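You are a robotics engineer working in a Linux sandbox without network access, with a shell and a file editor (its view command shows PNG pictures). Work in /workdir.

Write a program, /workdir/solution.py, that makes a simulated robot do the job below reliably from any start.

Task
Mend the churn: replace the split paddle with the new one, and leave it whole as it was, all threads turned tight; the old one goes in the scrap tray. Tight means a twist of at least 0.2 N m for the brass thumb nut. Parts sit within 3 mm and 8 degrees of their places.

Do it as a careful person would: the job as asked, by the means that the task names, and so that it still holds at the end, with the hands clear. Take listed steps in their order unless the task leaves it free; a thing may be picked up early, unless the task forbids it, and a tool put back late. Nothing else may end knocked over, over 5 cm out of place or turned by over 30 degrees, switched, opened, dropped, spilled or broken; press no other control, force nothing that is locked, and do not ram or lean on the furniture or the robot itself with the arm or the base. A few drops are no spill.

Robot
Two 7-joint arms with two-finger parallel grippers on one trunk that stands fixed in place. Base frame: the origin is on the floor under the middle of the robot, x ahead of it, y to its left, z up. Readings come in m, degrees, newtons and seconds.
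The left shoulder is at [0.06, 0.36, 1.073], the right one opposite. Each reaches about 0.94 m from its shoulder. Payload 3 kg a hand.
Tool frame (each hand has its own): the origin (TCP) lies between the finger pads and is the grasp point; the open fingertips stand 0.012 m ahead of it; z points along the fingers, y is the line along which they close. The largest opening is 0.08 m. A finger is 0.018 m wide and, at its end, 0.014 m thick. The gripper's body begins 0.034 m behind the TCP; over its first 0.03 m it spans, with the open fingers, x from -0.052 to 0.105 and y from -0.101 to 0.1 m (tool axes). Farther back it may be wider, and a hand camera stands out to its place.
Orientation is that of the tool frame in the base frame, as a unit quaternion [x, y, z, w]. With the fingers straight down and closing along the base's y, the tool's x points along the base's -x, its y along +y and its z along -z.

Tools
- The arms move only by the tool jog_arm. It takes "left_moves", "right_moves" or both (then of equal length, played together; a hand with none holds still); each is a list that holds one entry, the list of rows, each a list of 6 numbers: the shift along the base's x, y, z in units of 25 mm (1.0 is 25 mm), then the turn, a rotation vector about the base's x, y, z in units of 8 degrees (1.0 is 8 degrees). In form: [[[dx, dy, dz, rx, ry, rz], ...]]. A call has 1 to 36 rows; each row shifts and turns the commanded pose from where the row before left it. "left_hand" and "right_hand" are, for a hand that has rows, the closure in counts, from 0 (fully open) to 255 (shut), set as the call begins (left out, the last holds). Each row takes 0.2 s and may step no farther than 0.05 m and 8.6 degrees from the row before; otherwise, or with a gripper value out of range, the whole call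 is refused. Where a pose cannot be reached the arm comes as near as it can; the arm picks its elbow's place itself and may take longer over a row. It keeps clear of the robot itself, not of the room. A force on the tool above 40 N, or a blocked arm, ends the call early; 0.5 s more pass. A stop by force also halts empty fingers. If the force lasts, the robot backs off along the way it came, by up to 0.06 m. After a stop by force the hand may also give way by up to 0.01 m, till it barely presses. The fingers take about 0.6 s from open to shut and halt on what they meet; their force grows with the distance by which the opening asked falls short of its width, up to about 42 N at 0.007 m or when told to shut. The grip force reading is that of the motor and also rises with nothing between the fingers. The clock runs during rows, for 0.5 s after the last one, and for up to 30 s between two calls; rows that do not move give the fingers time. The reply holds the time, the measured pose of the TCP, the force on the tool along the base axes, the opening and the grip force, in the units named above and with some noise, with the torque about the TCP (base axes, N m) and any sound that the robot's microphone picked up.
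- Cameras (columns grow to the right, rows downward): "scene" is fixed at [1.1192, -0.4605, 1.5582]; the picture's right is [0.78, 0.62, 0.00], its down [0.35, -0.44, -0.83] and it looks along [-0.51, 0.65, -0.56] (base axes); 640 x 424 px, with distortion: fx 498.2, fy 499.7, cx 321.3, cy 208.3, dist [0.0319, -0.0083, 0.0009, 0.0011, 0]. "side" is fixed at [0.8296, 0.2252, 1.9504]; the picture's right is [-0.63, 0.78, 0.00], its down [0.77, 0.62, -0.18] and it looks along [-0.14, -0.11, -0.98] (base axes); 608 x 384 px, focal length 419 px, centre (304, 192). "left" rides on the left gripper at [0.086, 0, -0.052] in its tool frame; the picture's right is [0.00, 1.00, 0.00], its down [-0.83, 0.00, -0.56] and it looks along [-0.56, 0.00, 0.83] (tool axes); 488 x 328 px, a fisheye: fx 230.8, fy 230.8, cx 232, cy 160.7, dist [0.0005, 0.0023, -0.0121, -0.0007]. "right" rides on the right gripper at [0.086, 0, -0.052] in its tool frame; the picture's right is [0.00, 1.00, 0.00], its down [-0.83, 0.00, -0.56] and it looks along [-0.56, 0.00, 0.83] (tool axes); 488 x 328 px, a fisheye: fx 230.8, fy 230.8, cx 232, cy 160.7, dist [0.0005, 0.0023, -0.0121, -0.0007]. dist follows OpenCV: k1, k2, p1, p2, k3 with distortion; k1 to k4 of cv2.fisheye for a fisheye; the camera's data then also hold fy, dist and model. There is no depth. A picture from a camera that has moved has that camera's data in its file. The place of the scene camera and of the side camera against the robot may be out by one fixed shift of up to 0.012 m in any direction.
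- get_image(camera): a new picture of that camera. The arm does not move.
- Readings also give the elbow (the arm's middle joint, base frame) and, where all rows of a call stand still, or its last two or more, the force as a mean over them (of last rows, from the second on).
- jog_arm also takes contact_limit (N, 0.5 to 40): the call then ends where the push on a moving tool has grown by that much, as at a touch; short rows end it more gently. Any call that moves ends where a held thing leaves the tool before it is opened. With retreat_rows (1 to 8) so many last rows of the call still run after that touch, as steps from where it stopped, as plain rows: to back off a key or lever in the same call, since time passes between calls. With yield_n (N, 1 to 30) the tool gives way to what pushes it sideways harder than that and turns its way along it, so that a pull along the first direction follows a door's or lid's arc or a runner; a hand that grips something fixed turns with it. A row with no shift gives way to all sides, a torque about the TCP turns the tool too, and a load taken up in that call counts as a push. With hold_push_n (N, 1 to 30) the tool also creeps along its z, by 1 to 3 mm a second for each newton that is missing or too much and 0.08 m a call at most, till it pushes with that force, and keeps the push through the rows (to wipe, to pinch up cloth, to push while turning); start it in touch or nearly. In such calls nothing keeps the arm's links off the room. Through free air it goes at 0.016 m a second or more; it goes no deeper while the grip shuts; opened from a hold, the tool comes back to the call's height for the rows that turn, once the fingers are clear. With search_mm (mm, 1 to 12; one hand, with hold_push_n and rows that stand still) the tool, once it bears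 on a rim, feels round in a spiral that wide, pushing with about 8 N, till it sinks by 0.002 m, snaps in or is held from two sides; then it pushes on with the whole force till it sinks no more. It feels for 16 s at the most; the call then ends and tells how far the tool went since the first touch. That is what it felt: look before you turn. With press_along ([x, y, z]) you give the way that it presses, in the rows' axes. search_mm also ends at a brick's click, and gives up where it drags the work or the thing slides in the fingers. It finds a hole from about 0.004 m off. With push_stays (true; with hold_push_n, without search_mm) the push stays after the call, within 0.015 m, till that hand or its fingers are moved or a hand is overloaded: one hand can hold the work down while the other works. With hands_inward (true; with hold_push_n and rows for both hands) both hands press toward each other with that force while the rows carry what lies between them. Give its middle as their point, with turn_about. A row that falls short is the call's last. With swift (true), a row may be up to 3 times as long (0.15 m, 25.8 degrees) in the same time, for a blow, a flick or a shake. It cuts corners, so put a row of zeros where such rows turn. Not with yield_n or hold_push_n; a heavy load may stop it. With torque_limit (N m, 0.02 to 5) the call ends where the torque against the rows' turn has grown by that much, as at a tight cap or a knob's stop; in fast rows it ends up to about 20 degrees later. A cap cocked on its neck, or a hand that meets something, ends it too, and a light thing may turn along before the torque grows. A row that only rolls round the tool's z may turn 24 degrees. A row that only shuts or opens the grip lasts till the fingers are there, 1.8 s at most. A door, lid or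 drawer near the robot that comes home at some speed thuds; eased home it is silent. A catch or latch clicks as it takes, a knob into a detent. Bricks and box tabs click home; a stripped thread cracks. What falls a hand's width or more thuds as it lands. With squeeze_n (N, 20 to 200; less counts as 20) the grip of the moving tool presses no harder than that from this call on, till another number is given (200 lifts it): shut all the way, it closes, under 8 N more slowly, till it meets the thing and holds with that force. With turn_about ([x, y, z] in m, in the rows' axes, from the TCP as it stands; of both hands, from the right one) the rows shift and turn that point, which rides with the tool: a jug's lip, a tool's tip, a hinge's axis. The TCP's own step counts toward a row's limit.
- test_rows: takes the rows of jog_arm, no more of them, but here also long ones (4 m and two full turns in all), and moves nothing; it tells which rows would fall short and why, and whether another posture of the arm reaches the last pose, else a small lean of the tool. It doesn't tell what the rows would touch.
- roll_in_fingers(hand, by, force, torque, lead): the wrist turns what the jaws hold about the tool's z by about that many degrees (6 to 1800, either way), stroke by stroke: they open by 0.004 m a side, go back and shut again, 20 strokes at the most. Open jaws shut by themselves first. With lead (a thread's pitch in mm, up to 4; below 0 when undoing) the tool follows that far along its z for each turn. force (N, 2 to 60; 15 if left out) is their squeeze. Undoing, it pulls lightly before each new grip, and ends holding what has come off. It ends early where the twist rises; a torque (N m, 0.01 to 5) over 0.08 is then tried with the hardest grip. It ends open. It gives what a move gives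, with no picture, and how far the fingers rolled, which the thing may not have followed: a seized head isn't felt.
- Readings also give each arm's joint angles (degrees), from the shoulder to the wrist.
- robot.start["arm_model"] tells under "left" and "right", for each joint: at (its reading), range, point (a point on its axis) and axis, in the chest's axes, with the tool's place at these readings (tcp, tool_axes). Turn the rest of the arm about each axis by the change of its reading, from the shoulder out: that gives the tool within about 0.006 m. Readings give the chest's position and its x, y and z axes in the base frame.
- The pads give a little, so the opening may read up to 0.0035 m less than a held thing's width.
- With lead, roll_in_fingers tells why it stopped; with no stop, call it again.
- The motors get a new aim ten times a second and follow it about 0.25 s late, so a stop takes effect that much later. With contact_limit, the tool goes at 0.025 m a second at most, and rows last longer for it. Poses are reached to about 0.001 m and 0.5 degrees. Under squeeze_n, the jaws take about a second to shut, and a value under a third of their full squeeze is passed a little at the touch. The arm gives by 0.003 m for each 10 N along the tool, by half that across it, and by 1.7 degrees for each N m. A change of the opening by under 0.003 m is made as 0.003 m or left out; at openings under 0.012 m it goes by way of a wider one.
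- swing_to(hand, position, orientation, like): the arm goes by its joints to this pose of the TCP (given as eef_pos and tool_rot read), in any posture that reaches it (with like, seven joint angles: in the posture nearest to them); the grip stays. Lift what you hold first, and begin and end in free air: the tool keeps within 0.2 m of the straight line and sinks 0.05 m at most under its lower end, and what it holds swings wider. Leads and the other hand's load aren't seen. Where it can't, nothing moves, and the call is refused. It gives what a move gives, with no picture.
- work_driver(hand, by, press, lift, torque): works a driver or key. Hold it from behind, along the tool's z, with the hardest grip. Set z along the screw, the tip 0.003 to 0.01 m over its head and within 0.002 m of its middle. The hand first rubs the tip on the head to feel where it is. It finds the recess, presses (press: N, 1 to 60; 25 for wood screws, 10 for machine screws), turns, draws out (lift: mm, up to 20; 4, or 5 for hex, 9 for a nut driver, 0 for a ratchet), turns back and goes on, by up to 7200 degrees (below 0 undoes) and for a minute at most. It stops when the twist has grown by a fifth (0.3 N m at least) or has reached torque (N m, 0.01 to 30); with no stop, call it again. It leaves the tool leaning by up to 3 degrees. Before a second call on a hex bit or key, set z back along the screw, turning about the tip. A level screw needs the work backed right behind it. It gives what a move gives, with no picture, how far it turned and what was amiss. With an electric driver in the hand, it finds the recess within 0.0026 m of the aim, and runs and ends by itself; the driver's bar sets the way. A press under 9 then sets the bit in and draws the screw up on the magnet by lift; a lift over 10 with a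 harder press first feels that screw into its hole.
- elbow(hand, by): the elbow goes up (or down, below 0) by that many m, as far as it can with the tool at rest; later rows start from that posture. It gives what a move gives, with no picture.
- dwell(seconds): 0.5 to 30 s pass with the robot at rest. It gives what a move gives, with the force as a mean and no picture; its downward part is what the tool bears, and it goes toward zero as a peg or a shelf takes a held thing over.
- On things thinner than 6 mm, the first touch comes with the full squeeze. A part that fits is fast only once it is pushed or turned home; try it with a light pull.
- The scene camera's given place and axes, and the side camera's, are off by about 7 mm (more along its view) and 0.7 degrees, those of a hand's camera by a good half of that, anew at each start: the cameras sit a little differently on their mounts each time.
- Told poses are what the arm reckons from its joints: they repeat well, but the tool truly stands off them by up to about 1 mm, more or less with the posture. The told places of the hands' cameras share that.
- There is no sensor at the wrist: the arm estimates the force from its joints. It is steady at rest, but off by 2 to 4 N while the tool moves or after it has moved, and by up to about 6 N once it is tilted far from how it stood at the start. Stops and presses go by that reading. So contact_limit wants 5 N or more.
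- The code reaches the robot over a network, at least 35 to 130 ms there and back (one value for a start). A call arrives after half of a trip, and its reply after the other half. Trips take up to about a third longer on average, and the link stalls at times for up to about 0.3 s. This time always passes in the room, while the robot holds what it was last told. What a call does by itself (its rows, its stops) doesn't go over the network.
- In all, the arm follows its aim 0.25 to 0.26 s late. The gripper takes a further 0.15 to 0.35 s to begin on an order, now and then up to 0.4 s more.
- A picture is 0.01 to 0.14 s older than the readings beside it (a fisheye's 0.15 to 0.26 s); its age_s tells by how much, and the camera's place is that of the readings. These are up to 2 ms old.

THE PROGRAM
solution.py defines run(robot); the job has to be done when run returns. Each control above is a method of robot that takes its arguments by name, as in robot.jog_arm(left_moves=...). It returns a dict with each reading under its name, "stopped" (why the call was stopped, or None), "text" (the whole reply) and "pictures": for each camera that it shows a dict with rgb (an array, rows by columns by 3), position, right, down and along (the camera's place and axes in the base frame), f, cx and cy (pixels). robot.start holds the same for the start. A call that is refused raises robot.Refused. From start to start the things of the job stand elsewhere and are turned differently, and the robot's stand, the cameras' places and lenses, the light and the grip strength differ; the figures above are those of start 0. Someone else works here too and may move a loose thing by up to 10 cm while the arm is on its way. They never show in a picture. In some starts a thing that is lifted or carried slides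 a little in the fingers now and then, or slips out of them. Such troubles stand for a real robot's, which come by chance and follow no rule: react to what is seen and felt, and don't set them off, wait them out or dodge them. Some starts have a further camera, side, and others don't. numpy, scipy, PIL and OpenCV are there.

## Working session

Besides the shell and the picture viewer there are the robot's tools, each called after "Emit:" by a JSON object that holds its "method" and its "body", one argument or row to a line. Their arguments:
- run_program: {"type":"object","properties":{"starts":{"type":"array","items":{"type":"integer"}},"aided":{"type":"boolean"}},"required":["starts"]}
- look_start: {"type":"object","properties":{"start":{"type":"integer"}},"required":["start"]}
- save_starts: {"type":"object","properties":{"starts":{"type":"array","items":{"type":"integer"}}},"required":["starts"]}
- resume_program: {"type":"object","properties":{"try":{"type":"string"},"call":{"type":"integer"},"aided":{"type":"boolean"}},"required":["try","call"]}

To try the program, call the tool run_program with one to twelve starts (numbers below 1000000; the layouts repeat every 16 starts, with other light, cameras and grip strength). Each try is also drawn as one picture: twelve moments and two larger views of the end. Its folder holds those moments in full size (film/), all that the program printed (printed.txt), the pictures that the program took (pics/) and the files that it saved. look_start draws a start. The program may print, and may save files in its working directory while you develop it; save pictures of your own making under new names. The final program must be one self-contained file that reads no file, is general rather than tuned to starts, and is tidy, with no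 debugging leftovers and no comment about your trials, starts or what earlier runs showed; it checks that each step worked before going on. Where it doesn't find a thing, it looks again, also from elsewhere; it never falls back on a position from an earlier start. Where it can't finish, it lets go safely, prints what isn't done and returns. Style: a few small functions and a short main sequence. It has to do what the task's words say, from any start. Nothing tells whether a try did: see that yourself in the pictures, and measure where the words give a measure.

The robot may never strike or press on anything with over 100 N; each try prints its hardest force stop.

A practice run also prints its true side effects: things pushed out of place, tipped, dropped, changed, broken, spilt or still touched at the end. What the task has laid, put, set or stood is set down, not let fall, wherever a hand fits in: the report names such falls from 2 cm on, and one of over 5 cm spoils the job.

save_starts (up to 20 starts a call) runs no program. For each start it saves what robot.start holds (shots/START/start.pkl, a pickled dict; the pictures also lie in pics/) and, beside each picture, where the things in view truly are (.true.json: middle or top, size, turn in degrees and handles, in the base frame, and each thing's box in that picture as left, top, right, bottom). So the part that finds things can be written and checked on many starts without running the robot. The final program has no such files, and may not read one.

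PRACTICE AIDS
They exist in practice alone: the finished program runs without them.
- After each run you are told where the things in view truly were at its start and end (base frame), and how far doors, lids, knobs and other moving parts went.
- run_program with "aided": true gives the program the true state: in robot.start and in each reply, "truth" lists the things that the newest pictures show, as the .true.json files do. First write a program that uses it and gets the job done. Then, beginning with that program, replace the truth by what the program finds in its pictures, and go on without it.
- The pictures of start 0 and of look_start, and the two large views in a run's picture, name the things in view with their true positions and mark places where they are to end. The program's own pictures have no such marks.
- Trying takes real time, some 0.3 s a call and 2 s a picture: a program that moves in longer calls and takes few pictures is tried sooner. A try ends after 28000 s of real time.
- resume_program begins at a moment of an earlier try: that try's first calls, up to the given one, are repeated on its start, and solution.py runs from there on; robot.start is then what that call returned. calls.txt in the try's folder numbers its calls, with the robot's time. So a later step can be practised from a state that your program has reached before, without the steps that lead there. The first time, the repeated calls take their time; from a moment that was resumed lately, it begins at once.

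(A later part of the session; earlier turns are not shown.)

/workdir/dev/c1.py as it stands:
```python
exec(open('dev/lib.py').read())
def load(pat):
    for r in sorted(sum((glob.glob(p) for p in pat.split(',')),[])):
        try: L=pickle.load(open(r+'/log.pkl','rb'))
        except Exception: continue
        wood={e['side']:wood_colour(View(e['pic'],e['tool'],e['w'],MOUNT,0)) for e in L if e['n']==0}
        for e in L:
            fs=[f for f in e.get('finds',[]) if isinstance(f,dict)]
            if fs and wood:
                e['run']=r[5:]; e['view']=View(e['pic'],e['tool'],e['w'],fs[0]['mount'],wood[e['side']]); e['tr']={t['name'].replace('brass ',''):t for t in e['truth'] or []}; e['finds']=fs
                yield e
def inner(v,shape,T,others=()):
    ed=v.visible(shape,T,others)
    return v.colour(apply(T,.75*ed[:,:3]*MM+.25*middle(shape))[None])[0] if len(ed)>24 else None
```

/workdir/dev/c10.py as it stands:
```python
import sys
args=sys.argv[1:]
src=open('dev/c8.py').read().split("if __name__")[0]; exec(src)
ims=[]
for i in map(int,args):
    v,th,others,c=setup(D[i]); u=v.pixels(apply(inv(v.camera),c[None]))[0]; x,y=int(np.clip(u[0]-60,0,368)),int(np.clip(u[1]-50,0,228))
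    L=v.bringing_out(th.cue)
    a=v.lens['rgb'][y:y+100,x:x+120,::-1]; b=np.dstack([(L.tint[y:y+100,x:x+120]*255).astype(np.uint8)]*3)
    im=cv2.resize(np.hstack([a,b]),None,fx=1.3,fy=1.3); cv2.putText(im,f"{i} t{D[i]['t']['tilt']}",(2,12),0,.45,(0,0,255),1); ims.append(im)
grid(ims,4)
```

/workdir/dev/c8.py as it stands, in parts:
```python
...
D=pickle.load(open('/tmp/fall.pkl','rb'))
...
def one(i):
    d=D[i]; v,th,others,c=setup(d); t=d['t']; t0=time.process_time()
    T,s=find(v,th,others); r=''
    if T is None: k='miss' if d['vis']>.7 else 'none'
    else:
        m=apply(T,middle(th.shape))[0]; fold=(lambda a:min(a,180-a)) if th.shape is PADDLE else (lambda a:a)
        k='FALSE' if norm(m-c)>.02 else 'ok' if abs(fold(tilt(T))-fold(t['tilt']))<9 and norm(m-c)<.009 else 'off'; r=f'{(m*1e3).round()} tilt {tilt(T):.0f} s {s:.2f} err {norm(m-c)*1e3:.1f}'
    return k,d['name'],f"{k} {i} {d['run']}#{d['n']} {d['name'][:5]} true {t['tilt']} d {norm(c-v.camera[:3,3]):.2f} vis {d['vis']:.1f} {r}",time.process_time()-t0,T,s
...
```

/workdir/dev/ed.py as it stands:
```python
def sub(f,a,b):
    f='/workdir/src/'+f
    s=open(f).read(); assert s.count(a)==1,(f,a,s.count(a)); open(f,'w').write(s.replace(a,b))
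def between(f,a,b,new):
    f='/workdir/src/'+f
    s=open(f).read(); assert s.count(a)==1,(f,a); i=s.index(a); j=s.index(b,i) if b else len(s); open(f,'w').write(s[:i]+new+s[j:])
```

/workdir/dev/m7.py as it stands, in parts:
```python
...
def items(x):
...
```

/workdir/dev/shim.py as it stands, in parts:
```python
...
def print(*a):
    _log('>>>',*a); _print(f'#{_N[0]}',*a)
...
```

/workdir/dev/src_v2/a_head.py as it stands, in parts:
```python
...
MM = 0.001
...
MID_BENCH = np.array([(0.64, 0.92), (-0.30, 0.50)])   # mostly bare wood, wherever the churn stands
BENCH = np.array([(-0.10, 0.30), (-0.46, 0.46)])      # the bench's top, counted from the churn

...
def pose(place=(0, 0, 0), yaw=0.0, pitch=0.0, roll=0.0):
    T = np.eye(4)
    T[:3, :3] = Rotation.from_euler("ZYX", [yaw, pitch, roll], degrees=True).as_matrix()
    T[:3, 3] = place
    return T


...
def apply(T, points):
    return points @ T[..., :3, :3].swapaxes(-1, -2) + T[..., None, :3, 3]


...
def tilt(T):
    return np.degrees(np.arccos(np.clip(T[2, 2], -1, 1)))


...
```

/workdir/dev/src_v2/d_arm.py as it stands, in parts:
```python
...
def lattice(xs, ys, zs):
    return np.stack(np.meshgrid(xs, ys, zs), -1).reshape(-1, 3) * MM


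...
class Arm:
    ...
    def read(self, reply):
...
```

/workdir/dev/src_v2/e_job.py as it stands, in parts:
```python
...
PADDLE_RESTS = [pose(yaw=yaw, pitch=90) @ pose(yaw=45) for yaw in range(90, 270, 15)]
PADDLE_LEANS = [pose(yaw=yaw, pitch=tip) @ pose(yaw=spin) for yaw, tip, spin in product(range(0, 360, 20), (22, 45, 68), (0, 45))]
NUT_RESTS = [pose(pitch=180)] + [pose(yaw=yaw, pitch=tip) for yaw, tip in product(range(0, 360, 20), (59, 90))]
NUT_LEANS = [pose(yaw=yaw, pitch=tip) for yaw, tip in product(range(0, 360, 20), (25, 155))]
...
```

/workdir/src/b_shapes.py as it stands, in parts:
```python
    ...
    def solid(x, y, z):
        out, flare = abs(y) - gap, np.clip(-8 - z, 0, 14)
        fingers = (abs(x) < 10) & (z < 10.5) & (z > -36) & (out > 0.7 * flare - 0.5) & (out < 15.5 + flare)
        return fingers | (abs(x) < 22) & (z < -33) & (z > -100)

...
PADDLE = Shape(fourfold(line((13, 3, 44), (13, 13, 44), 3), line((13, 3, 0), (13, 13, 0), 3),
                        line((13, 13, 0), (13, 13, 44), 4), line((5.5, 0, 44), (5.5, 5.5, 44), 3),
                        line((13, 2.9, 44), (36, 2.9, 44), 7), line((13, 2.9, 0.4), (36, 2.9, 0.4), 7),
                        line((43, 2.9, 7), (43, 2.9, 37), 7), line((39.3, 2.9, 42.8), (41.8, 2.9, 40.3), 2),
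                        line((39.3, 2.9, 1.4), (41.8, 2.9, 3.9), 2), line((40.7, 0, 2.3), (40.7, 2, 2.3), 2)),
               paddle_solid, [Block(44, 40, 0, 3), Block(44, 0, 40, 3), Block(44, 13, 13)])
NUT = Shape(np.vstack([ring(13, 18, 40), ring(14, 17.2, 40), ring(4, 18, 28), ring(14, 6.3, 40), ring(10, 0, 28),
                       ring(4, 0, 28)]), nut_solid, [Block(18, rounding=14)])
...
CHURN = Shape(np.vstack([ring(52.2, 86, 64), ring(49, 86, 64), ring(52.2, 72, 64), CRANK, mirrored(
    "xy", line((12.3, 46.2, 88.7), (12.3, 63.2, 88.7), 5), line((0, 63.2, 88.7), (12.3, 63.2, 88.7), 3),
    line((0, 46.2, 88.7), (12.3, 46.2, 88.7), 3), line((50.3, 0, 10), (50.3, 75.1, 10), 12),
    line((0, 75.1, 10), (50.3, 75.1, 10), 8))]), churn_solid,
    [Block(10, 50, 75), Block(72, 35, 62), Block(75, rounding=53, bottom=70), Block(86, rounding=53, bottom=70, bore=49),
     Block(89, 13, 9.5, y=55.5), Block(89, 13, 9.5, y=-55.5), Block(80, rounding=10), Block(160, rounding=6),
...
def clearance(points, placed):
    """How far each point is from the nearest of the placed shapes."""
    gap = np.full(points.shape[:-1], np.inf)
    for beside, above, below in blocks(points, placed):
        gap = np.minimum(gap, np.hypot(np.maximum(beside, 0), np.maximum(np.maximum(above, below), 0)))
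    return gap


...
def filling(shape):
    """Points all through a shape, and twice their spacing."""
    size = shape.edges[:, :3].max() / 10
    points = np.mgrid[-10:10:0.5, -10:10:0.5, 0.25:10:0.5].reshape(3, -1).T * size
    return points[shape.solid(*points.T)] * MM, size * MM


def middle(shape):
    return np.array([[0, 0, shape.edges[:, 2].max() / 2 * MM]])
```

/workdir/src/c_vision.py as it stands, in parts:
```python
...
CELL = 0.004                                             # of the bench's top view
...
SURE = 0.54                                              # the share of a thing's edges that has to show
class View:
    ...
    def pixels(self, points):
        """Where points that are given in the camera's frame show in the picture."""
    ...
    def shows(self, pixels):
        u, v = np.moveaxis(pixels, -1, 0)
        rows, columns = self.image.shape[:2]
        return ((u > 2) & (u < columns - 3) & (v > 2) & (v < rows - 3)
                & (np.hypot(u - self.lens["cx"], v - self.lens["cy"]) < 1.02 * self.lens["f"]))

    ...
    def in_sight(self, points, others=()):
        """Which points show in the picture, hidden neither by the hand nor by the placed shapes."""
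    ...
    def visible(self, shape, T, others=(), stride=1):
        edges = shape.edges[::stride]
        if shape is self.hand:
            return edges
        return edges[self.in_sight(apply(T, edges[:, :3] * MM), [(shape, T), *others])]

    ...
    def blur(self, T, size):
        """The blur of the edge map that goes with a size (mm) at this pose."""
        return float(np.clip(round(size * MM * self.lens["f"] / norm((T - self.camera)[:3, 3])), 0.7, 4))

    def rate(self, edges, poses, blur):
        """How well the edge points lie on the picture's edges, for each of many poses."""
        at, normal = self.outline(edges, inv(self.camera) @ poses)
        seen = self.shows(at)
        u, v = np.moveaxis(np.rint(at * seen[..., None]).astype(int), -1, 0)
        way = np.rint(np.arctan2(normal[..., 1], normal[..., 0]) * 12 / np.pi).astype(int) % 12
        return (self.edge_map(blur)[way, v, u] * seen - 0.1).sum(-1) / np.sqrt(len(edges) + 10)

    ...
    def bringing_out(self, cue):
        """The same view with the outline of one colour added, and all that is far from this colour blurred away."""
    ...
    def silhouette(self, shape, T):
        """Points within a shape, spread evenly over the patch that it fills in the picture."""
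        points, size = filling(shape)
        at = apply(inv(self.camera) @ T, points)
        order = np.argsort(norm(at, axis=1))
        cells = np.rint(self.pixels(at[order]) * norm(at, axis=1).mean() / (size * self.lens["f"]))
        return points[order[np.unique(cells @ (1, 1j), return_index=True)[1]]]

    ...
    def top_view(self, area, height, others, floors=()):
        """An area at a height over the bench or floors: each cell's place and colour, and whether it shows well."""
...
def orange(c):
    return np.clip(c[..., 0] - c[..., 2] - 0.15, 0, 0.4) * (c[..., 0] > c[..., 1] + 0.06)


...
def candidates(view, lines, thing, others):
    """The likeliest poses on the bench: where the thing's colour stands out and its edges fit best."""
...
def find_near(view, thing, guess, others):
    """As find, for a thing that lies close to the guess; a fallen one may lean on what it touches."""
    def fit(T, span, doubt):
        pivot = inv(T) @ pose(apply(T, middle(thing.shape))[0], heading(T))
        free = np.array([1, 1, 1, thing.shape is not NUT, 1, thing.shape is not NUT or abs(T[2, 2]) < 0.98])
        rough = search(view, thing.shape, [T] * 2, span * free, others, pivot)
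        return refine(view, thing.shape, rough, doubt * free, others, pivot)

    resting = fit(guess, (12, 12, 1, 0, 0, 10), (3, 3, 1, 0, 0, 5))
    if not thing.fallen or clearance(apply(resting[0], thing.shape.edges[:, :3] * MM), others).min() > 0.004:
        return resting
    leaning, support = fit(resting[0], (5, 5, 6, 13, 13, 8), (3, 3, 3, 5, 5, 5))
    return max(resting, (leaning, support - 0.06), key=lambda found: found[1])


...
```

View /workdir/view/a.png

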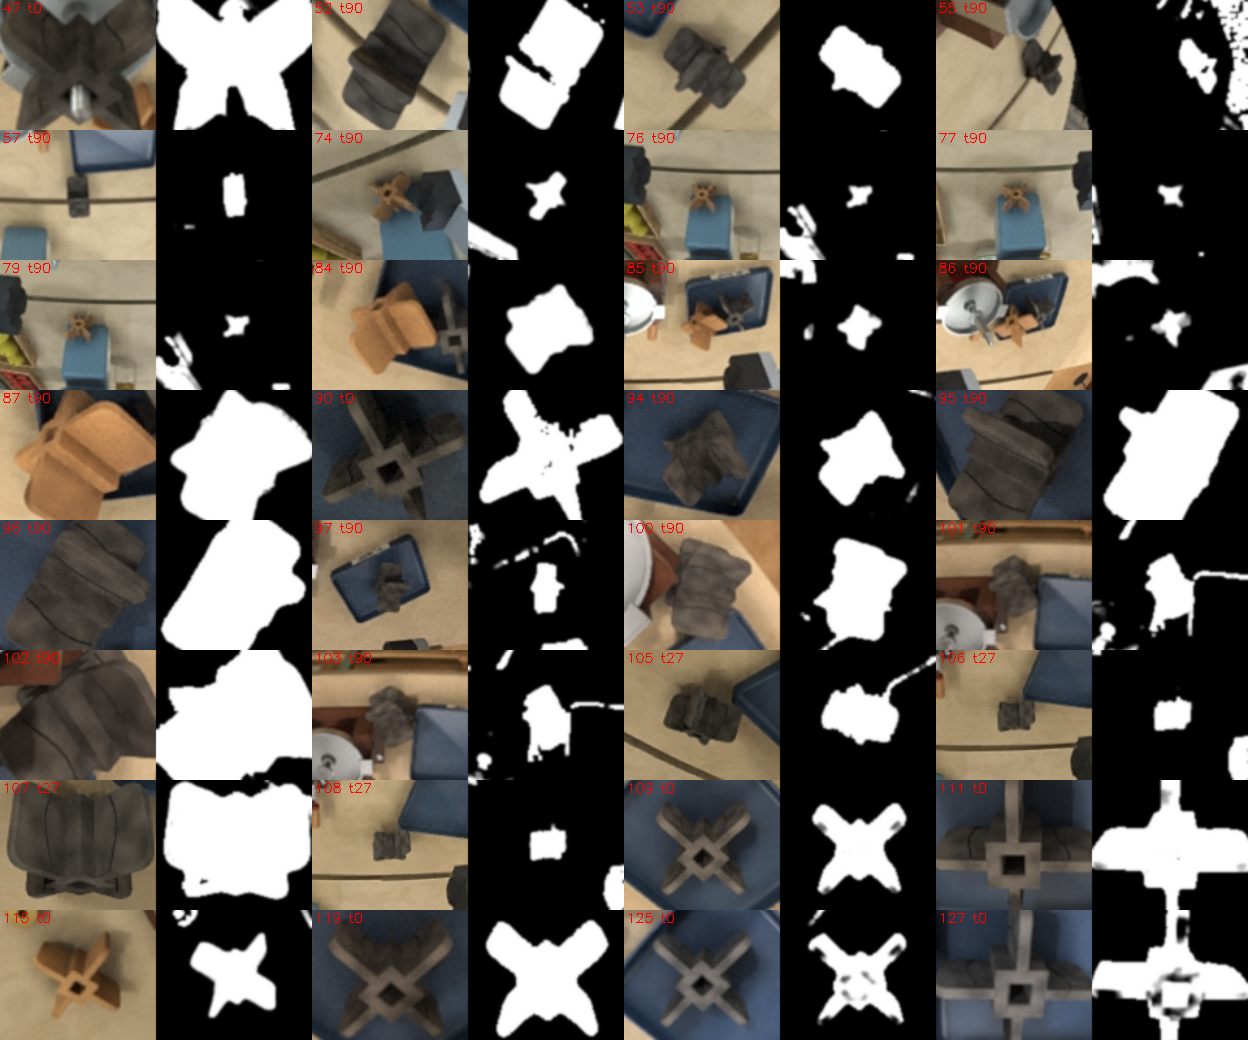

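```bash
cd /workdir; cat > /tmp/e.py <<'E'
exec(open('/workdir/dev/ed.py').read())
between('b_shapes.py','def filling(shape):','def middle(shape):','')
between('c_vision.py','    def silhouette(self, shape, T):','    def top_view(','''    def silhouette(self, shape, T):
        """Points that face the camera over a shape and just around it, and which of them the shape covers."""
        size, centre = norm(shape.edges[:, :3] * MM - middle(shape), axis=1).max(), middle(shape)[0]
        sight = centre - (inv(T) @ self.camera)[:3, 3]
        card = np.dstack(np.mgrid[-1.3:1.3:29j, -1.3:1.3:29j]) @ np.linalg.svd([sight])[2][1:] * size
        depths = np.linspace(-1, 1, 36)[:, None] * size / norm(sight)
        rays = centre + card[:, :, None] + (sight + card)[:, :, None] * depths
        covered = shape.solid(*np.moveaxis(rays / MM, -1, 0)).any(axis=-1)
        near = cv2.dilate(covered.astype(np.uint8), np.ones((5, 5))) > 0
        return apply(T, centre + card[near]), covered[near]

    def overlap(self, shape, T, others=(), shifts=np.zeros((1, 3))):
        """How well a shape's silhouette agrees with the colour that was brought out, for each shift of its pose."""
        points, covered = self.silhouette(shape, T)
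        hidden = ~self.in_sight(points, others) if others else np.zeros(len(points))
        at = self.pixels(apply(inv(self.camera), points))
        moves = self.pixels(apply(inv(self.camera), apply(T, middle(shape)) + np.vstack([(0, 0, 0), shifts])))
        at = at + (moves[1:] - moves[0])[:, None]
        u, v = np.moveaxis(np.rint(at * self.shows(at)[..., None]).astype(int), -1, 0)
        tint = self.tint[v, u] * self.shows(at)
        return tint @ covered / (tint.sum(axis=1) + (1 - tint) @ (covered * (1 - 0.7 * hidden)))

''')
between('c_vision.py','def candidates(','def find_near(','''def likely_places(view, thing, others):
    """The places on the bench where the thing's colour stands out, the likeliest first."""
    places, colour, seen = view.top_view(thing.area, thing.height, others, others * thing.fallen)
    cue = (thing.cue(colour) * seen).astype(np.float32)
    patch, surround = (cv2.GaussianBlur(cue, (0, 0), width * thing.radius / CELL) for width in (0.5, 2))
    stride = int(thing.radius / 0.036) + 1
    places, cue = places[::stride, ::stride].reshape(-1, 3), (patch - surround)[::stride, ::stride].ravel()
    cue[clearance(places, others) < 0.007] = 0
    return places[np.argsort(-cue)[:np.sum(cue > max(0.015, 0.2 * cue.max()))]] - (0, 0, thing.height)


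def shortlist(thing, fits, count):
    """The best few of the marked poses that differ from each other."""
    best = []
    for _, T in sorted(fits, key=lambda fit: -fit[0])[:3000]:
        if len(best) < count and not any(
                norm((T - other)[:3, 3]) < 0.4 * thing.radius and T[:3, 2] @ other[:3, 2] > 0.9 for other in best):
            best.append(T)
    return best


def find(view, thing, others):
    """The pose of a thing, where it was or anywhere else on the bench, and how well the picture bears it out."""
    return (find_fallen if thing.fallen else find_standing)(view, thing, others)


def inside(shape, T, edges):
    return apply(T, 0.75 * edges[None, :, :3] * MM + 0.25 * middle(shape))


def is_free(thing, T, others):
    return np.mean(clearance(inside(thing.shape, T, thing.shape.edges), others) == 0) < 0.1


def find_standing(view, thing, others):
    """As find, by its edges, for a thing that stands upright."""
    known = find_near(view, thing, thing.place, others) if thing.place is not None else (None, 0)
    if known[1] > SURE + 0.1:
        return known
    places, marked = likely_places(view, thing, others)[:1500], []
    for stance in thing.stands if len(places) else ():
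        poses = np.array([stance] * len(places))
        poses[:, :3, 3] += places
        edges = view.visible(thing.shape, poses[0], (), len(thing.shape.edges) // 320 + 1)
        marked += zip(view.rate(edges, poses, view.blur(poses[0], 2.5)), poses)
    fits = [find_near(view, thing, T, others) for T in shortlist(thing, marked, 4)]
    best, top_mark = (None, 0), 0
    for fit in [known] + [fit for fit in fits if is_free(thing, fit[0], others)]:
        if fit[1] >= SURE:
            edges = view.visible(thing.shape, fit[0], others)
            mark = view.rate(edges, fit[0], 0) * (1.05 if fit is known else 1)
            if mark > top_mark and thing.cue(view.colour(inside(thing.shape, fit[0], edges))).mean() > 0.07:
                best, top_mark = fit, mark
    return best


def find_fallen(view, thing, others):
    """As find, by its silhouette and its edges, for a thing that may lie any way up."""
    view, places, marked = view.bringing_out(thing.cue), likely_places(view, thing, others), []
    for _ in range(4):
        if len(places):
            near = norm(places - places[0], axis=1) < 1.2 * thing.radius
            for stance in thing.stands + thing.rests + thing.leans:
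                marks = view.overlap(thing.shape, pose(places[0]) @ stance, (), places[near] - places[0])
                marked.append((marks.max(), pose(places[near][marks.argmax()]) @ stance))
            places = places[~near]
    fits = [find_near(view, thing, T, others) for T in shortlist(thing, marked, 8)]
    fits = [fit for fit in fits if is_free(thing, fit[0], others)]
    if thing.place is not None:
        fits.append(find_near(view, thing, thing.place, others))
    global DBG
    DBG = [(T, support, view.overlap(thing.shape, T, others)[0], view.rate(view.visible(thing.shape, T, others), T, 0)) for T, support in fits]
    fits = [(T, support * overlap ** 0.5) for T, support, overlap, _ in DBG if overlap > 0.6]
    return max(fits, key=lambda fit: fit[1], default=(None, 0))


''')
E
python3 /tmp/e.py; cat > dev/c11.py <<'E'
import sys
args=sys.argv[1:]
src=open('dev/c8.py').read().split("if __name__")[0]; exec(src)
def two(i):
    r=one(i); return i,r,DBG
if __name__=='__main__':
    idx=[i for i,d in enumerate(D) if d['name'][0] in args[0]]
    R=Pool(2).map(two,idx,1); pickle.dump(R,open('/tmp/dbg_%s.pkl'%args[0],'wb'))
    print(sorted(collections.Counter((r[1][1],r[1][0]) for r in R).items()),'cpu %.1f'%np.mean([r[1][3] for r in R]))
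    for i,r,dbg in R:
        d=D[i]; sh=NUT if d['name'][0]=='t' else PADDLE
        if r[0] not in('ok','none'):
            print(r[2]); c=np.array(d['t']['centre'])
            print('     ',' | '.join('e%.0f t%.0f s%.2f o%.2f r%.1f'%(norm(apply(T,middle(sh))[0]-c)*1e3,tilt(T),s,o,m) for T,s,o,m in sorted(dbg,key=lambda x:-x[2])[:4]))
    ok=[[x for x in dbg if x[0] is r[4] or np.allclose(x[0],r[4])][0][1:] for i,r,dbg in R if r[0]=='ok']
    print('ok s,o,r percentiles\n',np.percentile(ok,(0,10,50,90),axis=0))
E
time python3 dev/c11.py sn
```

```text
[(('new paddle', 'FALSE'), 5), (('new paddle', 'miss'), 2), (('new paddle', 'none'), 2), (('new paddle', 'off'), 3), (('new paddle', 'ok'), 10), (('split paddle', 'FALSE'), 4), (('split paddle', 'miss'), 2), (('split paddle', 'none'), 8), (('split paddle', 'off'), 3), (('split paddle', 'ok'), 37)] cpu 3.8
FALSE 50 022_start24#78 split true 0 d 0.06 vis 0.0 [538. 582. 903.] tilt 45 s 0.21 err 401.5
      e402 t45 s0.26 o0.68 r1.4 | e404 t45 s0.20 o0.66 r2.2 | e410 t68 s0.18 o0.65 r1.1 | e401 t68 s0.20 o0.64 r0.4
miss 55 022_start30#77 split true 90 d 0.52 vis 0.8 
      e576 t45 s0.23 o0.48 r1.7 | e597 t90 s0.09 o0.47 r0.9 | e587 t68 s0.12 o0.46 r0.1 | e605 t22 s0.02 o0.44 r0.2
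FALSE 56 022_start30#79 split true 90 d 0.35 vis 0.0 [772.  64. 890.] tilt 29 s 0.27 err 186.9
      e187 t29 s0.32 o0.69 r1.6 | e183 t0 s0.15 o0.66 r0.2 | e191 t90 s0.00 o0.65 r0.7 | e196 t22 s0.00 o0.64 r-0.1
FALSE 71 024_start0#110 new p true 0 d 0.74 vis 0.8 [675. 115. 917.] tilt 58 s 0.44 err 241.9
      e242 t58 s0.53 o0.70 r4.8 | e257 t50 s0.24 o0.43 r2.7 | e198 t9 s0.29 o0.09 r1.6
FALSE 74 024_start0#168 new p true 90 d 0.50 vis 1.0 [ 615. -177.  896.] tilt 68 s 0.14 err 540.7
      e541 t68 s0.16 o0.68 r1.3 | e540 t68 s0.05 o0.61 r-0.3 | e541 t90 s0.14 o0.61 r0.3 | e539 t45 s0.21 o0.57 r0.8
miss 76 024_start0#172 new p true 90 d 0.80 vis 1.0 
      e409 t45 s0.29 o0.39 r2.3 | e410 t22 s0.34 o0.38 r2.0 | e417 t45 s0.29 o0.36 r2.7 | e418 t68 s0.31 o0.36 r1.1
FALSE 77 024_start0#174 new p true 90 d 0.77 vis 1.0 [1014.  506.  904.] tilt 45 s 0.27 err 490.6
      e601 t45 s0.14 o0.66 r1.4 | e580 t45 s0.16 o0.66 r1.7 | e626 t45 s0.16 o0.65 r1.2 | e628 t45 s0.18 o0.65 r1.2
FALSE 78 024_start0#176 new p true 90 d 0.88 vis 0.0 [679. 117. 912.] tilt 58 s 0.44 err 446.9
      e453 t58 s0.50 o0.71 r4.8 | e447 t58 s0.52 o0.69 r5.3 | e415 t0 s0.00 o0.00 r0.2
miss 79 024_start0#180 new p true 90 d 0.80 vis 1.0 
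      e412 t0 s0.05 o0.00 r-0.4
off 85 024_start1#170 new p true 90 d 0.54 vis 1.0 [814. 298. 897.] tilt 91 s 0.54 err 10.6
      e11 t91 s0.60 o0.83 r5.4 | e20 t35 s0.36 o0.79 r3.3 | e7 t61 s0.43 o0.73 r3.3 | e17 t45 s0.42 o0.72 r2.8
off 86 024_start1#172 new p true 90 d 0.63 vis 1.0 [800. 304. 898.] tilt 45 s 0.40 err 12.7
      e38 t0 s0.46 o0.69 r2.4 | e13 t45 s0.51 o0.60 r2.5 | e23 t22 s0.45 o0.60 r2.4 | e17 t22 s0.45 o0.60 r2.5
off 87 024_start1#174 new p true 90 d 0.17 vis 1.0 [806. 293. 911.] tilt 65 s 0.41 err 7.2
      e7 t65 s0.46 o0.79 r3.3 | e11 t68 s0.38 o0.77 r3.6 | e16 t51 s0.33 o0.76 r3.1 | e21 t64 s0.34 o0.76 r3.1
FALSE 92 024_start2#89 split true 0 d 0.30 vis 0.4 [ 891. -111.  892.] tilt 90 s 0.36 err 348.4
      e348 t90 s0.45 o0.62 r2.4 | e290 t90 s0.56 o0.59 r4.8 | e285 t90 s0.40 o0.58 r3.6 | e323 t68 s0.43 o0.57 r2.6
off 103 024_start4#82 split true 90 d 0.42 vis 1.0 [632. 140. 892.] tilt 100 s 0.50 err 3.0
      e3 t100 s0.57 o0.77 r4.4 | e16 t81 s0.41 o0.74 r3.9 | e7 t99 s0.54 o0.73 r5.0 | e18 t90 s0.38 o0.71 r1.5
off 106 024_start5#76 split true 27 d 0.57 vis 1.0 [849. 241. 895.] tilt 40 s 0.64 err 4.2
      e7 t68 s0.39 o0.81 r3.1 | e7 t45 s0.60 o0.80 r2.8 | e12 t45 s0.64 o0.80 r4.9 | e4 t40 s0.74 o0.75 r7.4
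off 108 024_start5#80 split true 27 d 0.57 vis 1.0 [845. 240. 897.] tilt 40 s 0.60 err 4.8
      e9 t68 s0.41 o0.82 r2.9 | e14 t45 s0.56 o0.80 r5.0 | e13 t0 s0.41 o0.77 r2.8 | e5 t40 s0.70 o0.75 r7.0
FALSE 118 024_start7#138 new p true 90 d 1.35 vis 0.0 [ 979. -326.  903.] tilt 45 s 0.50 err 1487.9
      e1488 t45 s0.60 o0.68 r5.6 | e1492 t22 s0.47 o0.68 r2.8 | e1366 t22 s0.45 o0.67 r2.7 | e1368 t45 s0.44 o0.67 r5.3
miss 122 024_start8#82 split true 0 d 0.39 vis 1.0 
      e156 t0 s0.11 o0.60 r0.1 | e150 t22 s0.11 o0.52 r-0.0 | e153 t45 s0.28 o0.47 r0.7 | e103 t68 s0.17 o0.46 r1.8
FALSE 130 024_start9#142 split true 0 d 0.24 vis 0.0 [ 596. -391.  893.] tilt 22 s 0.27 err 610.4
      e610 t22 s0.33 o0.65 r2.6 | e601 t45 s0.22 o0.62 r0.3 | e585 t45 s0.28 o0.62 r1.4 | e613 t45 s0.27 o0.61 r0.9
ok s,o,r percentiles
 [[0.5312 0.7281 4.2745]
 [0.6205 0.7886 4.929 ]
 [0.7767 0.8631 7.5022]
 [0.8714 0.9064 8.3884]]
real	2m28.305s
user	4m44.043s
sys	0m5.108s
```

```bash
cd /workdir; cat > /tmp/e.py <<'E'
exec(open('/workdir/dev/ed.py').read())
sub('c_vision.py','''    fits = [(T, support * overlap ** 0.5) for T, support, overlap, _ in DBG if overlap > 0.6]
    return max(fits, key=lambda fit: fit[1], default=(None, 0))''','''    fits = [(support + overlap, T, support) for T, support, overlap, _ in DBG if overlap > 0.71 and support >= SURE]
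    return max(fits, key=lambda fit: fit[0], default=(0, None, 0))[1:]''')
sub('c_vision.py','''    if not thing.fallen or clearance(apply(resting[0], thing.shape.edges[:, :3] * MM), others).min() > 0.004:
        return resting
    leaning, support = fit(resting[0], (5, 5, 6, 13, 13, 8), (3, 3, 3, 5, 5, 5))
    return max(resting, (leaning, support - 0.06), key=lambda found: found[1])''','''    if not thing.fallen:
        return resting
    leaning, support = fit(resting[0], (5, 5, 6, 13, 13, 8), (3, 3, 3, 5, 5, 5))
    propped = clearance(apply(leaning, thing.shape.edges[:, :3] * MM), others).min() < 0.004
    return (leaning, support) if support > resting[1] + (0.06 if propped else 0.15) else resting''')
sub('e_job.py','''PADDLE_LEANS = [pose(yaw=yaw, pitch=tip) @ pose(yaw=spin) for yaw, tip, spin in product(range(0, 360, 20), (22, 45, 68), (0, 45))]''',
'''PADDLE_LEANS = [pose(yaw=yaw, pitch=tip) @ pose(yaw=spin)
                for yaw, tip, spin in product(range(0, 360, 20), (20, 40, 60, 80), (15, 45, 75))]''')
E
python3 /tmp/e.py; time python3 dev/c11.py snt
```

```text
[(('new paddle', 'FALSE'), 3), (('new paddle', 'miss'), 4), (('new paddle', 'none'), 3), (('new paddle', 'ok'), 12), (('split paddle', 'miss'), 3), (('split paddle', 'none'), 12), (('split paddle', 'off'), 3), (('split paddle', 'ok'), 36), (('thumb nut', 'miss'), 7), (('thumb nut', 'none'), 18), (('thumb nut', 'off'), 1), (('thumb nut', 'ok'), 29)] cpu 4.5
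miss 1 021_start0#65 thumb true 0 d 0.15 vis 1.0 
      e9 t59 s0.42 o0.72 r2.3 | e8 t57 s0.48 o0.59 r2.0 | e10 t90 s0.26 o0.58 r1.8 | e11 t90 s0.43 o0.58 r2.3
off 3 021_start0#89 thumb true 0 d 0.25 vis 1.0 [710. 207. 876.] tilt 11 s 0.83 err 7.0
      e5 t59 s0.63 o0.87 r4.2 | e5 t59 s0.57 o0.87 r4.5 | e5 t155 s0.50 o0.86 r3.2 | e5 t155 s0.51 o0.86 r3.8
miss 15 021_start11#62 thumb true 90 d 0.25 vis 1.0 
      e1 t90 s0.80 o0.52 r2.7 | e3 t25 s0.49 o0.44 r3.1 | e2 t155 s0.58 o0.44 r2.6 | e3 t59 s0.51 o0.41 r2.1
miss 25 021_start5#63 thumb true 0 d 0.15 vis 1.0 
      e10 t59 s0.40 o0.59 r2.2 | e12 t90 s0.48 o0.58 r2.3 | e13 t90 s0.30 o0.56 r2.4 | e10 t59 s0.27 o0.55 r0.9
miss 34 021_start8#63 thumb true 0 d 0.14 vis 1.0 
      e8 t90 s0.43 o0.59 r2.8 | e7 t90 s0.34 o0.58 r1.0 | e4 t155 s0.36 o0.57 r2.5 | e1 t2 s0.68 o0.55 r7.1
miss 35 021_start8#65 thumb true 0 d 0.13 vis 1.0 
      e1 t5 s0.67 o0.46 r6.8 | e11 t90 s0.36 o0.41 r2.8 | e4 t90 s0.34 o0.35 r2.5 | e8 t90 s0.45 o0.34 r2.6
miss 37 021_start8#87 thumb true 0 d 0.14 vis 1.0 
      e7 t90 s0.51 o0.61 r2.6 | e8 t90 s0.44 o0.58 r2.9 | e3 t2 s0.72 o0.55 r7.0 | e4 t90 s0.36 o0.48 r2.2
miss 45 021_start9#70 thumb true 0 d 0.50 vis 1.0 
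      e5 t90 s0.54 o0.68 r3.7 | e6 t90 s0.60 o0.68 r3.0 | e4 t155 s0.61 o0.68 r3.5 | e8 t90 s0.52 o0.64 r3.1
miss 55 022_start30#77 split true 90 d 0.52 vis 0.8 
      e604 t85 s0.27 o0.50 r0.3 | e601 t80 s0.09 o0.46 r0.6 | e606 t20 s0.06 o0.46 r0.3 | e599 t60 s0.14 o0.45 r0.6
FALSE 71 024_start0#110 new p true 0 d 0.74 vis 0.8 [675. 110. 916.] tilt 60 s 0.56 err 237.0
      e237 t60 s0.56 o0.72 r5.6 | e245 t58 s0.59 o0.67 r6.1 | e198 t9 s0.35 o0.09 r1.6
FALSE 74 024_start0#168 new p true 90 d 0.50 vis 1.0 [ 619. -169.  905.] tilt 103 s 0.61 err 533.5
      e548 t40 s0.33 o0.71 r1.8 | e534 t103 s0.61 o0.71 r6.0 | e543 t77 s0.42 o0.67 r4.4 | e539 t102 s0.61 o0.59 r5.6
miss 76 024_start0#172 new p true 90 d 0.80 vis 1.0 
      e404 t80 s0.35 o0.40 r2.0 | e402 t60 s0.43 o0.38 r2.1 | e414 t40 s0.30 o0.38 r2.3 | e563 t40 s0.36 o0.37 r2.8
miss 77 024_start0#174 new p true 90 d 0.77 vis 1.0 
      e609 t51 s0.45 o0.65 r3.9 | e622 t51 s0.43 o0.65 r3.4 | e611 t51 s0.41 o0.65 r3.8 | e554 t51 s0.39 o0.64 r3.6
FALSE 78 024_start0#176 new p true 90 d 0.88 vis 0.0 [677. 110. 915.] tilt 60 s 0.57 err 447.5
      e447 t60 s0.57 o0.73 r5.5 | e447 t58 s0.60 o0.69 r5.2 | e415 t0 s0.00 o0.00 r0.2
miss 79 024_start0#180 new p true 90 d 0.80 vis 1.0 
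      e412 t0 s0.05 o0.00 r-0.4
miss 86 024_start1#172 new p true 90 d 0.63 vis 1.0 
      e38 t0 s0.46 o0.69 r2.4 | e5 t91 s0.67 o0.68 r4.3 | e4 t54 s0.49 o0.65 r3.0 | e20 t20 s0.48 o0.65 r2.4
miss 94 024_start3#75 split true 90 d 0.27 vis 1.0 
      e2 t88 s0.50 o0.92 r4.8 | e3 t90 s0.52 o0.91 r5.1 | e7 t89 s0.44 o0.90 r4.6 | e2 t68 s0.42 o0.81 r3.0
off 105 024_start5#74 split true 27 d 0.34 vis 1.0 [839. 233. 903.] tilt 40 s 0.65 err 15.1
      e20 t50 s0.42 o0.83 r3.6 | e24 t60 s0.33 o0.82 r2.4 | e5 t34 s0.59 o0.82 r5.7 | e9 t29 s0.61 o0.81 r6.2
off 106 024_start5#76 split true 27 d 0.57 vis 1.0 [835. 239. 906.] tilt 40 s 0.79 err 18.0
      e28 t53 s0.53 o0.85 r4.3 | e17 t25 s0.62 o0.83 r6.2 | e8 t59 s0.42 o0.80 r3.2 | e20 t43 s0.68 o0.78 r4.2
off 108 024_start5#80 split true 27 d 0.57 vis 1.0 [837. 238. 904.] tilt 40 s 0.76 err 15.5
      e9 t60 s0.56 o0.83 r3.7 | e9 t31 s0.57 o0.80 r5.7 | e8 t59 s0.45 o0.80 r3.4 | e18 t44 s0.63 o0.79 r4.4
miss 122 024_start8#82 split true 0 d 0.39 vis 1.0 
      e156 t0 s0.11 o0.60 r0.1 | e141 t34 s0.36 o0.53 r1.1 | e101 t88 s0.46 o0.48 r3.2 | e98 t90 s0.46 o0.44 r3.9
ok s,o,r percentiles
 [[0.5534 0.7213 3.3386]
 [0.6627 0.7807 4.929 ]
 [0.8058 0.8712 7.222 ]
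 [0.9076 0.9143 8.2792]]
real	5m2.061s
user	9m39.173s
sys	0m8.638s
```

```bash
cd /workdir; python3 dev/c10.py 1 3 15 25 34 35 37 45 122 94 86 105 2 4 5 6; cp view/a.png view/b.png; python3 dev/c8.py show 71 74 94 105 122 1 25 34; python3 - <<'E'
import cv2,numpy as np
a=cv2.imread('/workdir/view/b.png'); b=cv2.imread('/workdir/view/a.png'); w=max(a.shape[1],b.shape[1])
p=lambda x:np.pad(x,((0,0),(0,w-x.shape[1]),(0,0)))
cv2.imwrite('/workdir/view/a.png',np.vstack([p(a),p(b)]))
E
```

```text
(no output)
```

View /workdir/view/a.png

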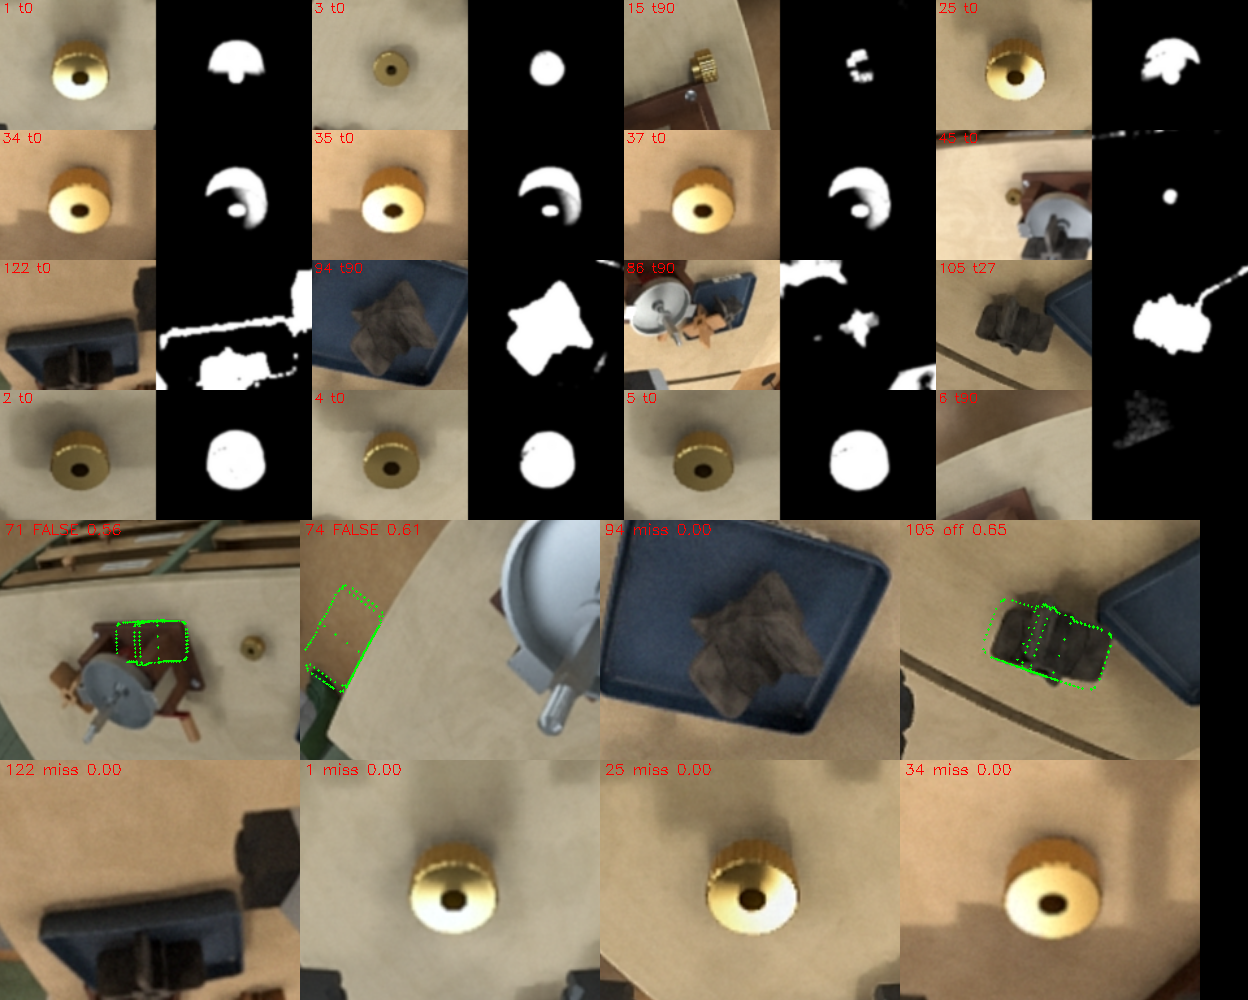

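```bash
cd /workdir; cat > dev/c12.py <<'E'
exec(open('dev/c1.py').read())
P=[];B=[]
for e in load('runs/019_*,runs/022_*,runs/024_*'):
    v=e['view']
    for f in e['finds']:
        if f['r'][0] is None or f['r'][1]<.7: continue
        if f['thing']=='new paddle' and f['f']=='find' and 'new paddle' in e['tr'] and norm(apply(f['r'][0],middle(PADDLE))[0]-e['tr']['new paddle']['centre'])<.006:
            pts,cov=v.silhouette(PADDLE,f['r'][0]); ok=v.in_sight(pts[cov],[(globals()[n],T) for n,T in f['others']])
            if ok.sum()>50: P.append(v.colour(pts[cov][ok][None])[0][::3])
        if f['thing']=='churn' and f['f']=='find_near':
            pts=apply(f['r'][0],lattice(np.r_[-46:47:6],np.r_[-70:71:6],[10.5])); ok=v.in_sight(pts,[(CHURN,f['r'][0])])
            if ok.sum()>30: B.append(v.colour(pts[ok][None])[0])
P=np.vstack(P);B=np.vstack(B); pickle.dump((P,B),open('/tmp/pb.pkl','wb'))
for n,X in(('paddle',P),('base',B)):
    X=X[orange(X)>.06]; print(n,len(X)); F=np.c_[X[:,1],X[:,0]-X[:,1],X[:,1]-X[:,2]]; print(np.percentile(F,(2,10,25,50,75,90,98),axis=0).T)
E
python3 dev/c12.py
```

```text
paddle 2987
[[-1.4863 -1.1508 -0.9467 -0.7211 -0.5157 -0.334  -0.1356]
 [ 0.1287  0.1557  0.183   0.2162  0.2423  0.2645  0.3027]
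 [ 0.093   0.129   0.1685  0.2108  0.2522  0.287   0.3535]]
base 3483
[[-2.1683 -1.9441 -1.7201 -1.4281 -1.1442 -0.9627 -0.8297]
 [ 0.2086  0.2382  0.2662  0.2999  0.353   0.4426  0.8176]
 [-0.0289  0.0003  0.0276  0.0651  0.1079  0.1576  0.2357]]
```

```bash
cd /workdir; python3 - <<'E'
import pickle,numpy as np
P,B=pickle.load(open('/tmp/pb.pkl','rb'))
o=lambda c:np.clip(c[..., 0] - c[..., 2] - 0.15, 0, 0.4) * (c[..., 0] > c[..., 1] + 0.06)
for th in(.1,.12,.14,.16,.18):
    print(th,[round(np.mean((o(X)>.06)&(X[:,0]-2*X[:,1]+X[:,2]<th)),2) for X in(P,B)])
print([round(np.mean((o(X)>.06)),2) for X in(P,B)])
E
cat > /tmp/e.py <<'E'
exec(open('/workdir/dev/ed.py').read())
sub('c_vision.py','''    return np.clip(c[..., 0] - c[..., 2] - 0.15, 0, 0.4) * (c[..., 0] > c[..., 1] + 0.06)''',
'''    redder, yellower = c[..., 0] - c[..., 1], c[..., 1] - c[..., 2]
    return np.clip(redder + yellower - 0.15, 0, 0.4) * (redder > 0.06) * (redder < yellower + 0.16)''')
between('c_vision.py','def find_fallen(','def find_near(','''def find_fallen(view, thing, others):
    """As find, by its silhouette and its edges, for a thing that may lie any way up."""
    view, places, patches = view.bringing_out(thing.cue), likely_places(view, thing, others), []
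    while len(places) and len(patches) < 4:
        near = norm(places - places[0], axis=1) < 1.2 * thing.radius
        patches, places = patches + [places[near]], places[~near]
    guesses = [(thing.place, 0)] if thing.place is not None else []
    for stances, count, doubt in ((thing.stands, 2, 0), (thing.rests, 3, 0.02), (thing.leans, 4, 0.07)):
        marked = []
        for patch, stance in product(patches, stances):
            marks = view.overlap(thing.shape, pose(patch[0]) @ stance, (), patch - patch[0])
            marked.append((marks.max(), pose(patch[marks.argmax()]) @ stance))
        guesses += [(T, doubt) for T in shortlist(thing, marked, count)]
    best, top_mark = (None, 0), 0.88
    global DBG
    DBG = []
    for guess, doubt in guesses:
        T, support = find_near(view, thing, guess, others)
        mark = support + 0.5 * view.overlap(thing.shape, T, others)[0] - doubt
        DBG.append((T, support, view.overlap(thing.shape, T, others)[0], mark))
        if mark > top_mark and (guess is thing.place or is_free(thing, T, others)):
            best, top_mark = (T, max(support, SURE)), mark
    return best


''')
sub('a_head.py','BENCH = np.array([(-0.10, 0.30), (-0.46, 0.46)])     ','BENCH = np.array([(-0.10, 0.30), (-0.45, 0.45)])     ')
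E
python3 /tmp/e.py; sed -i 's/r%.1f/m%.2f/' dev/c11.py; time python3 dev/c11.py snt
```

```text
0.1 [np.float64(0.95), np.float64(0.01)]
0.12 [np.float64(0.95), np.float64(0.02)]
0.14 [np.float64(0.95), np.float64(0.03)]
0.16 [np.float64(0.95), np.float64(0.05)]
0.18 [np.float64(0.95), np.float64(0.1)]
[np.float64(0.95), np.float64(0.68)]
[(('new paddle', 'FALSE'), 1), (('new paddle', 'miss'), 4), (('new paddle', 'none'), 3), (('new paddle', 'off'), 2), (('new paddle', 'ok'), 12), (('split paddle', 'FALSE'), 1), (('split paddle', 'miss'), 2), (('split paddle', 'none'), 11), (('split paddle', 'off'), 5), (('split paddle', 'ok'), 35), (('thumb nut', 'FALSE'), 2), (('thumb nut', 'none'), 16), (('thumb nut', 'off'), 1), (('thumb nut', 'ok'), 36)] cpu 4.7
off 18 021_start11#68 thumb true 90 d 0.13 vis 1.0 [616.   9. 875.] tilt 43 s 0.60 err 11.5
      e5 t172 s0.47 o0.85 m0.82 | e4 t15 s0.37 o0.84 m0.79 | e4 t16 s0.38 o0.84 m0.80 | e6 t143 s0.40 o0.84 m0.75
FALSE 28 021_start5#89 thumb true 90 d 5.27 vis 0.0 [ 637. -408.  873.] tilt 155 s 0.93 err 5549.7
      e5550 t155 s0.93 o0.14 m0.93 | e5539 t25 s0.77 o0.13 m0.77 | e5551 t161 s0.76 o0.12 m0.75 | e5550 t59 s0.75 o0.10 m0.78
FALSE 30 021_start6#58 thumb true 180 d 1.17 vis 0.0 [575. 340. 874.] tilt 90 s 0.94 err 963.2
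      e963 t90 s0.94 o0.37 m1.11 | e963 t90 s0.66 o0.32 m0.80 | e961 t25 s0.21 o0.19 m0.24 | e963 t172 s0.38 o0.19 m0.40
off 53 022_start30#73 split true 90 d 0.31 vis 1.0 [928. 168. 893.] tilt 77 s 0.72 err 0.6
      e0 t90 s0.70 o0.90 m1.13 | e1 t91 s0.73 o0.90 m1.11 | e2 t80 s0.58 o0.89 m0.95 | e1 t77 s0.72 o0.86 m1.13
miss 55 022_start30#77 split true 90 d 0.52 vis 0.8 
      e588 t85 s0.26 o0.55 m0.52 | e585 t0 s0.14 o0.52 m0.40 | e604 t85 s0.27 o0.50 m0.50 | e601 t80 s0.09 o0.46 m0.25
FALSE 56 022_start30#79 split true 90 d 0.35 vis 0.0 [770.  58. 890.] tilt 41 s 0.81 err 192.0
      e192 t41 s0.81 o0.72 m1.10 | e183 t0 s0.15 o0.66 m0.48 | e198 t20 s0.00 o0.65 m0.25 | e191 t90 s0.00 o0.65 m0.30
miss 74 024_start0#168 new p true 90 d 0.50 vis 1.0 
      e526 t80 s0.43 o0.71 m0.72 | e531 t76 s0.43 o0.71 m0.72 | e523 t103 s0.57 o0.70 m0.86 | e536 t77 s0.41 o0.69 m0.73
miss 76 024_start0#172 new p true 90 d 0.80 vis 1.0 
      e404 t80 s0.35 o0.40 m0.48 | e414 t40 s0.30 o0.38 m0.42 | e423 t40 s0.42 o0.35 m0.52 | e415 t22 s0.55 o0.32 m0.71
miss 77 024_start0#174 new p true 90 d 0.77 vis 1.0 
      e609 t51 s0.45 o0.65 m0.71 | e611 t51 s0.41 o0.65 m0.67 | e554 t51 s0.39 o0.64 m0.64 | e501 t40 s0.48 o0.63 m0.72
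miss 79 024_start0#180 new p true 90 d 0.80 vis 1.0 
      e403 t80 s0.39 o0.41 m0.53 | e403 t40 s0.26 o0.39 m0.38 | e413 t40 s0.36 o0.39 m0.49 | e422 t40 s0.34 o0.36 m0.45
off 85 024_start1#170 new p true 90 d 0.54 vis 1.0 [814. 298. 897.] tilt 91 s 0.66 err 10.6
      e11 t91 s0.66 o0.83 m1.05 | e22 t35 s0.47 o0.80 m0.80 | e3 t80 s0.51 o0.79 m0.84 | e9 t40 s0.41 o0.78 m0.73
off 86 024_start1#172 new p true 90 d 0.63 vis 1.0 [814. 304. 897.] tilt 90 s 0.71 err 14.4
      e38 t0 s0.46 o0.69 m0.80 | e5 t91 s0.67 o0.68 m0.94 | e14 t90 s0.71 o0.67 m1.03 | e20 t20 s0.48 o0.65 m0.73
off 103 024_start4#82 split true 90 d 0.42 vis 1.0 [632. 140. 892.] tilt 100 s 0.63 err 3.0
      e1 t91 s0.60 o0.80 m0.93 | e3 t100 s0.63 o0.77 m0.99 | e2 t80 s0.51 o0.76 m0.82 | e7 t99 s0.60 o0.73 m0.94
off 105 024_start5#74 split true 27 d 0.34 vis 1.0 [853. 246. 886.] tilt 25 s 0.63 err 10.7
      e20 t50 s0.42 o0.83 m0.76 | e24 t60 s0.33 o0.82 m0.67 | e9 t29 s0.61 o0.81 m0.94 | e11 t25 s0.63 o0.80 m1.03
off 106 024_start5#76 split true 27 d 0.57 vis 1.0 [835. 239. 906.] tilt 40 s 0.79 err 18.0
      e17 t25 s0.62 o0.83 m1.04 | e20 t43 s0.68 o0.78 m0.99 | e18 t40 s0.79 o0.77 m1.10 | e4 t40 s0.73 o0.76 m1.04
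off 108 024_start5#80 split true 27 d 0.57 vis 1.0 [837. 238. 904.] tilt 40 s 0.76 err 15.5
      e9 t60 s0.56 o0.83 m0.90 | e9 t31 s0.57 o0.80 m0.97 | e8 t59 s0.45 o0.80 m0.77 | e15 t40 s0.76 o0.77 m1.08
FALSE 118 024_start7#138 new p true 90 d 1.35 vis 0.0 [ 661. -357.  885.] tilt 37 s 0.72 err 1372.5
      e1373 t37 s0.72 o0.70 m1.00 | e1367 t60 s0.31 o0.68 m0.58 | e1483 t40 s0.56 o0.68 m0.83 | e1371 t40 s0.56 o0.66 m0.82
miss 122 024_start8#82 split true 0 d 0.39 vis 1.0 
      e160 t90 s0.37 o0.70 m0.70 | e156 t0 s0.11 o0.60 m0.41 | e151 t0 s0.11 o0.55 m0.38 | e141 t34 s0.36 o0.53 m0.56
ok s,o,r percentiles
 [[0.5259 0.4434 0.9042]
 [0.6649 0.7227 1.023 ]
 [0.8049 0.8648 1.2166]
 [0.905  0.9151 1.3224]]
real	5m19.340s
user	10m6.858s
sys	0m8.516s
```

```bash
cd /workdir; python3 dev/c8.py show 28 30 56 118 18 53 106 74
```

```text
(no output)
```

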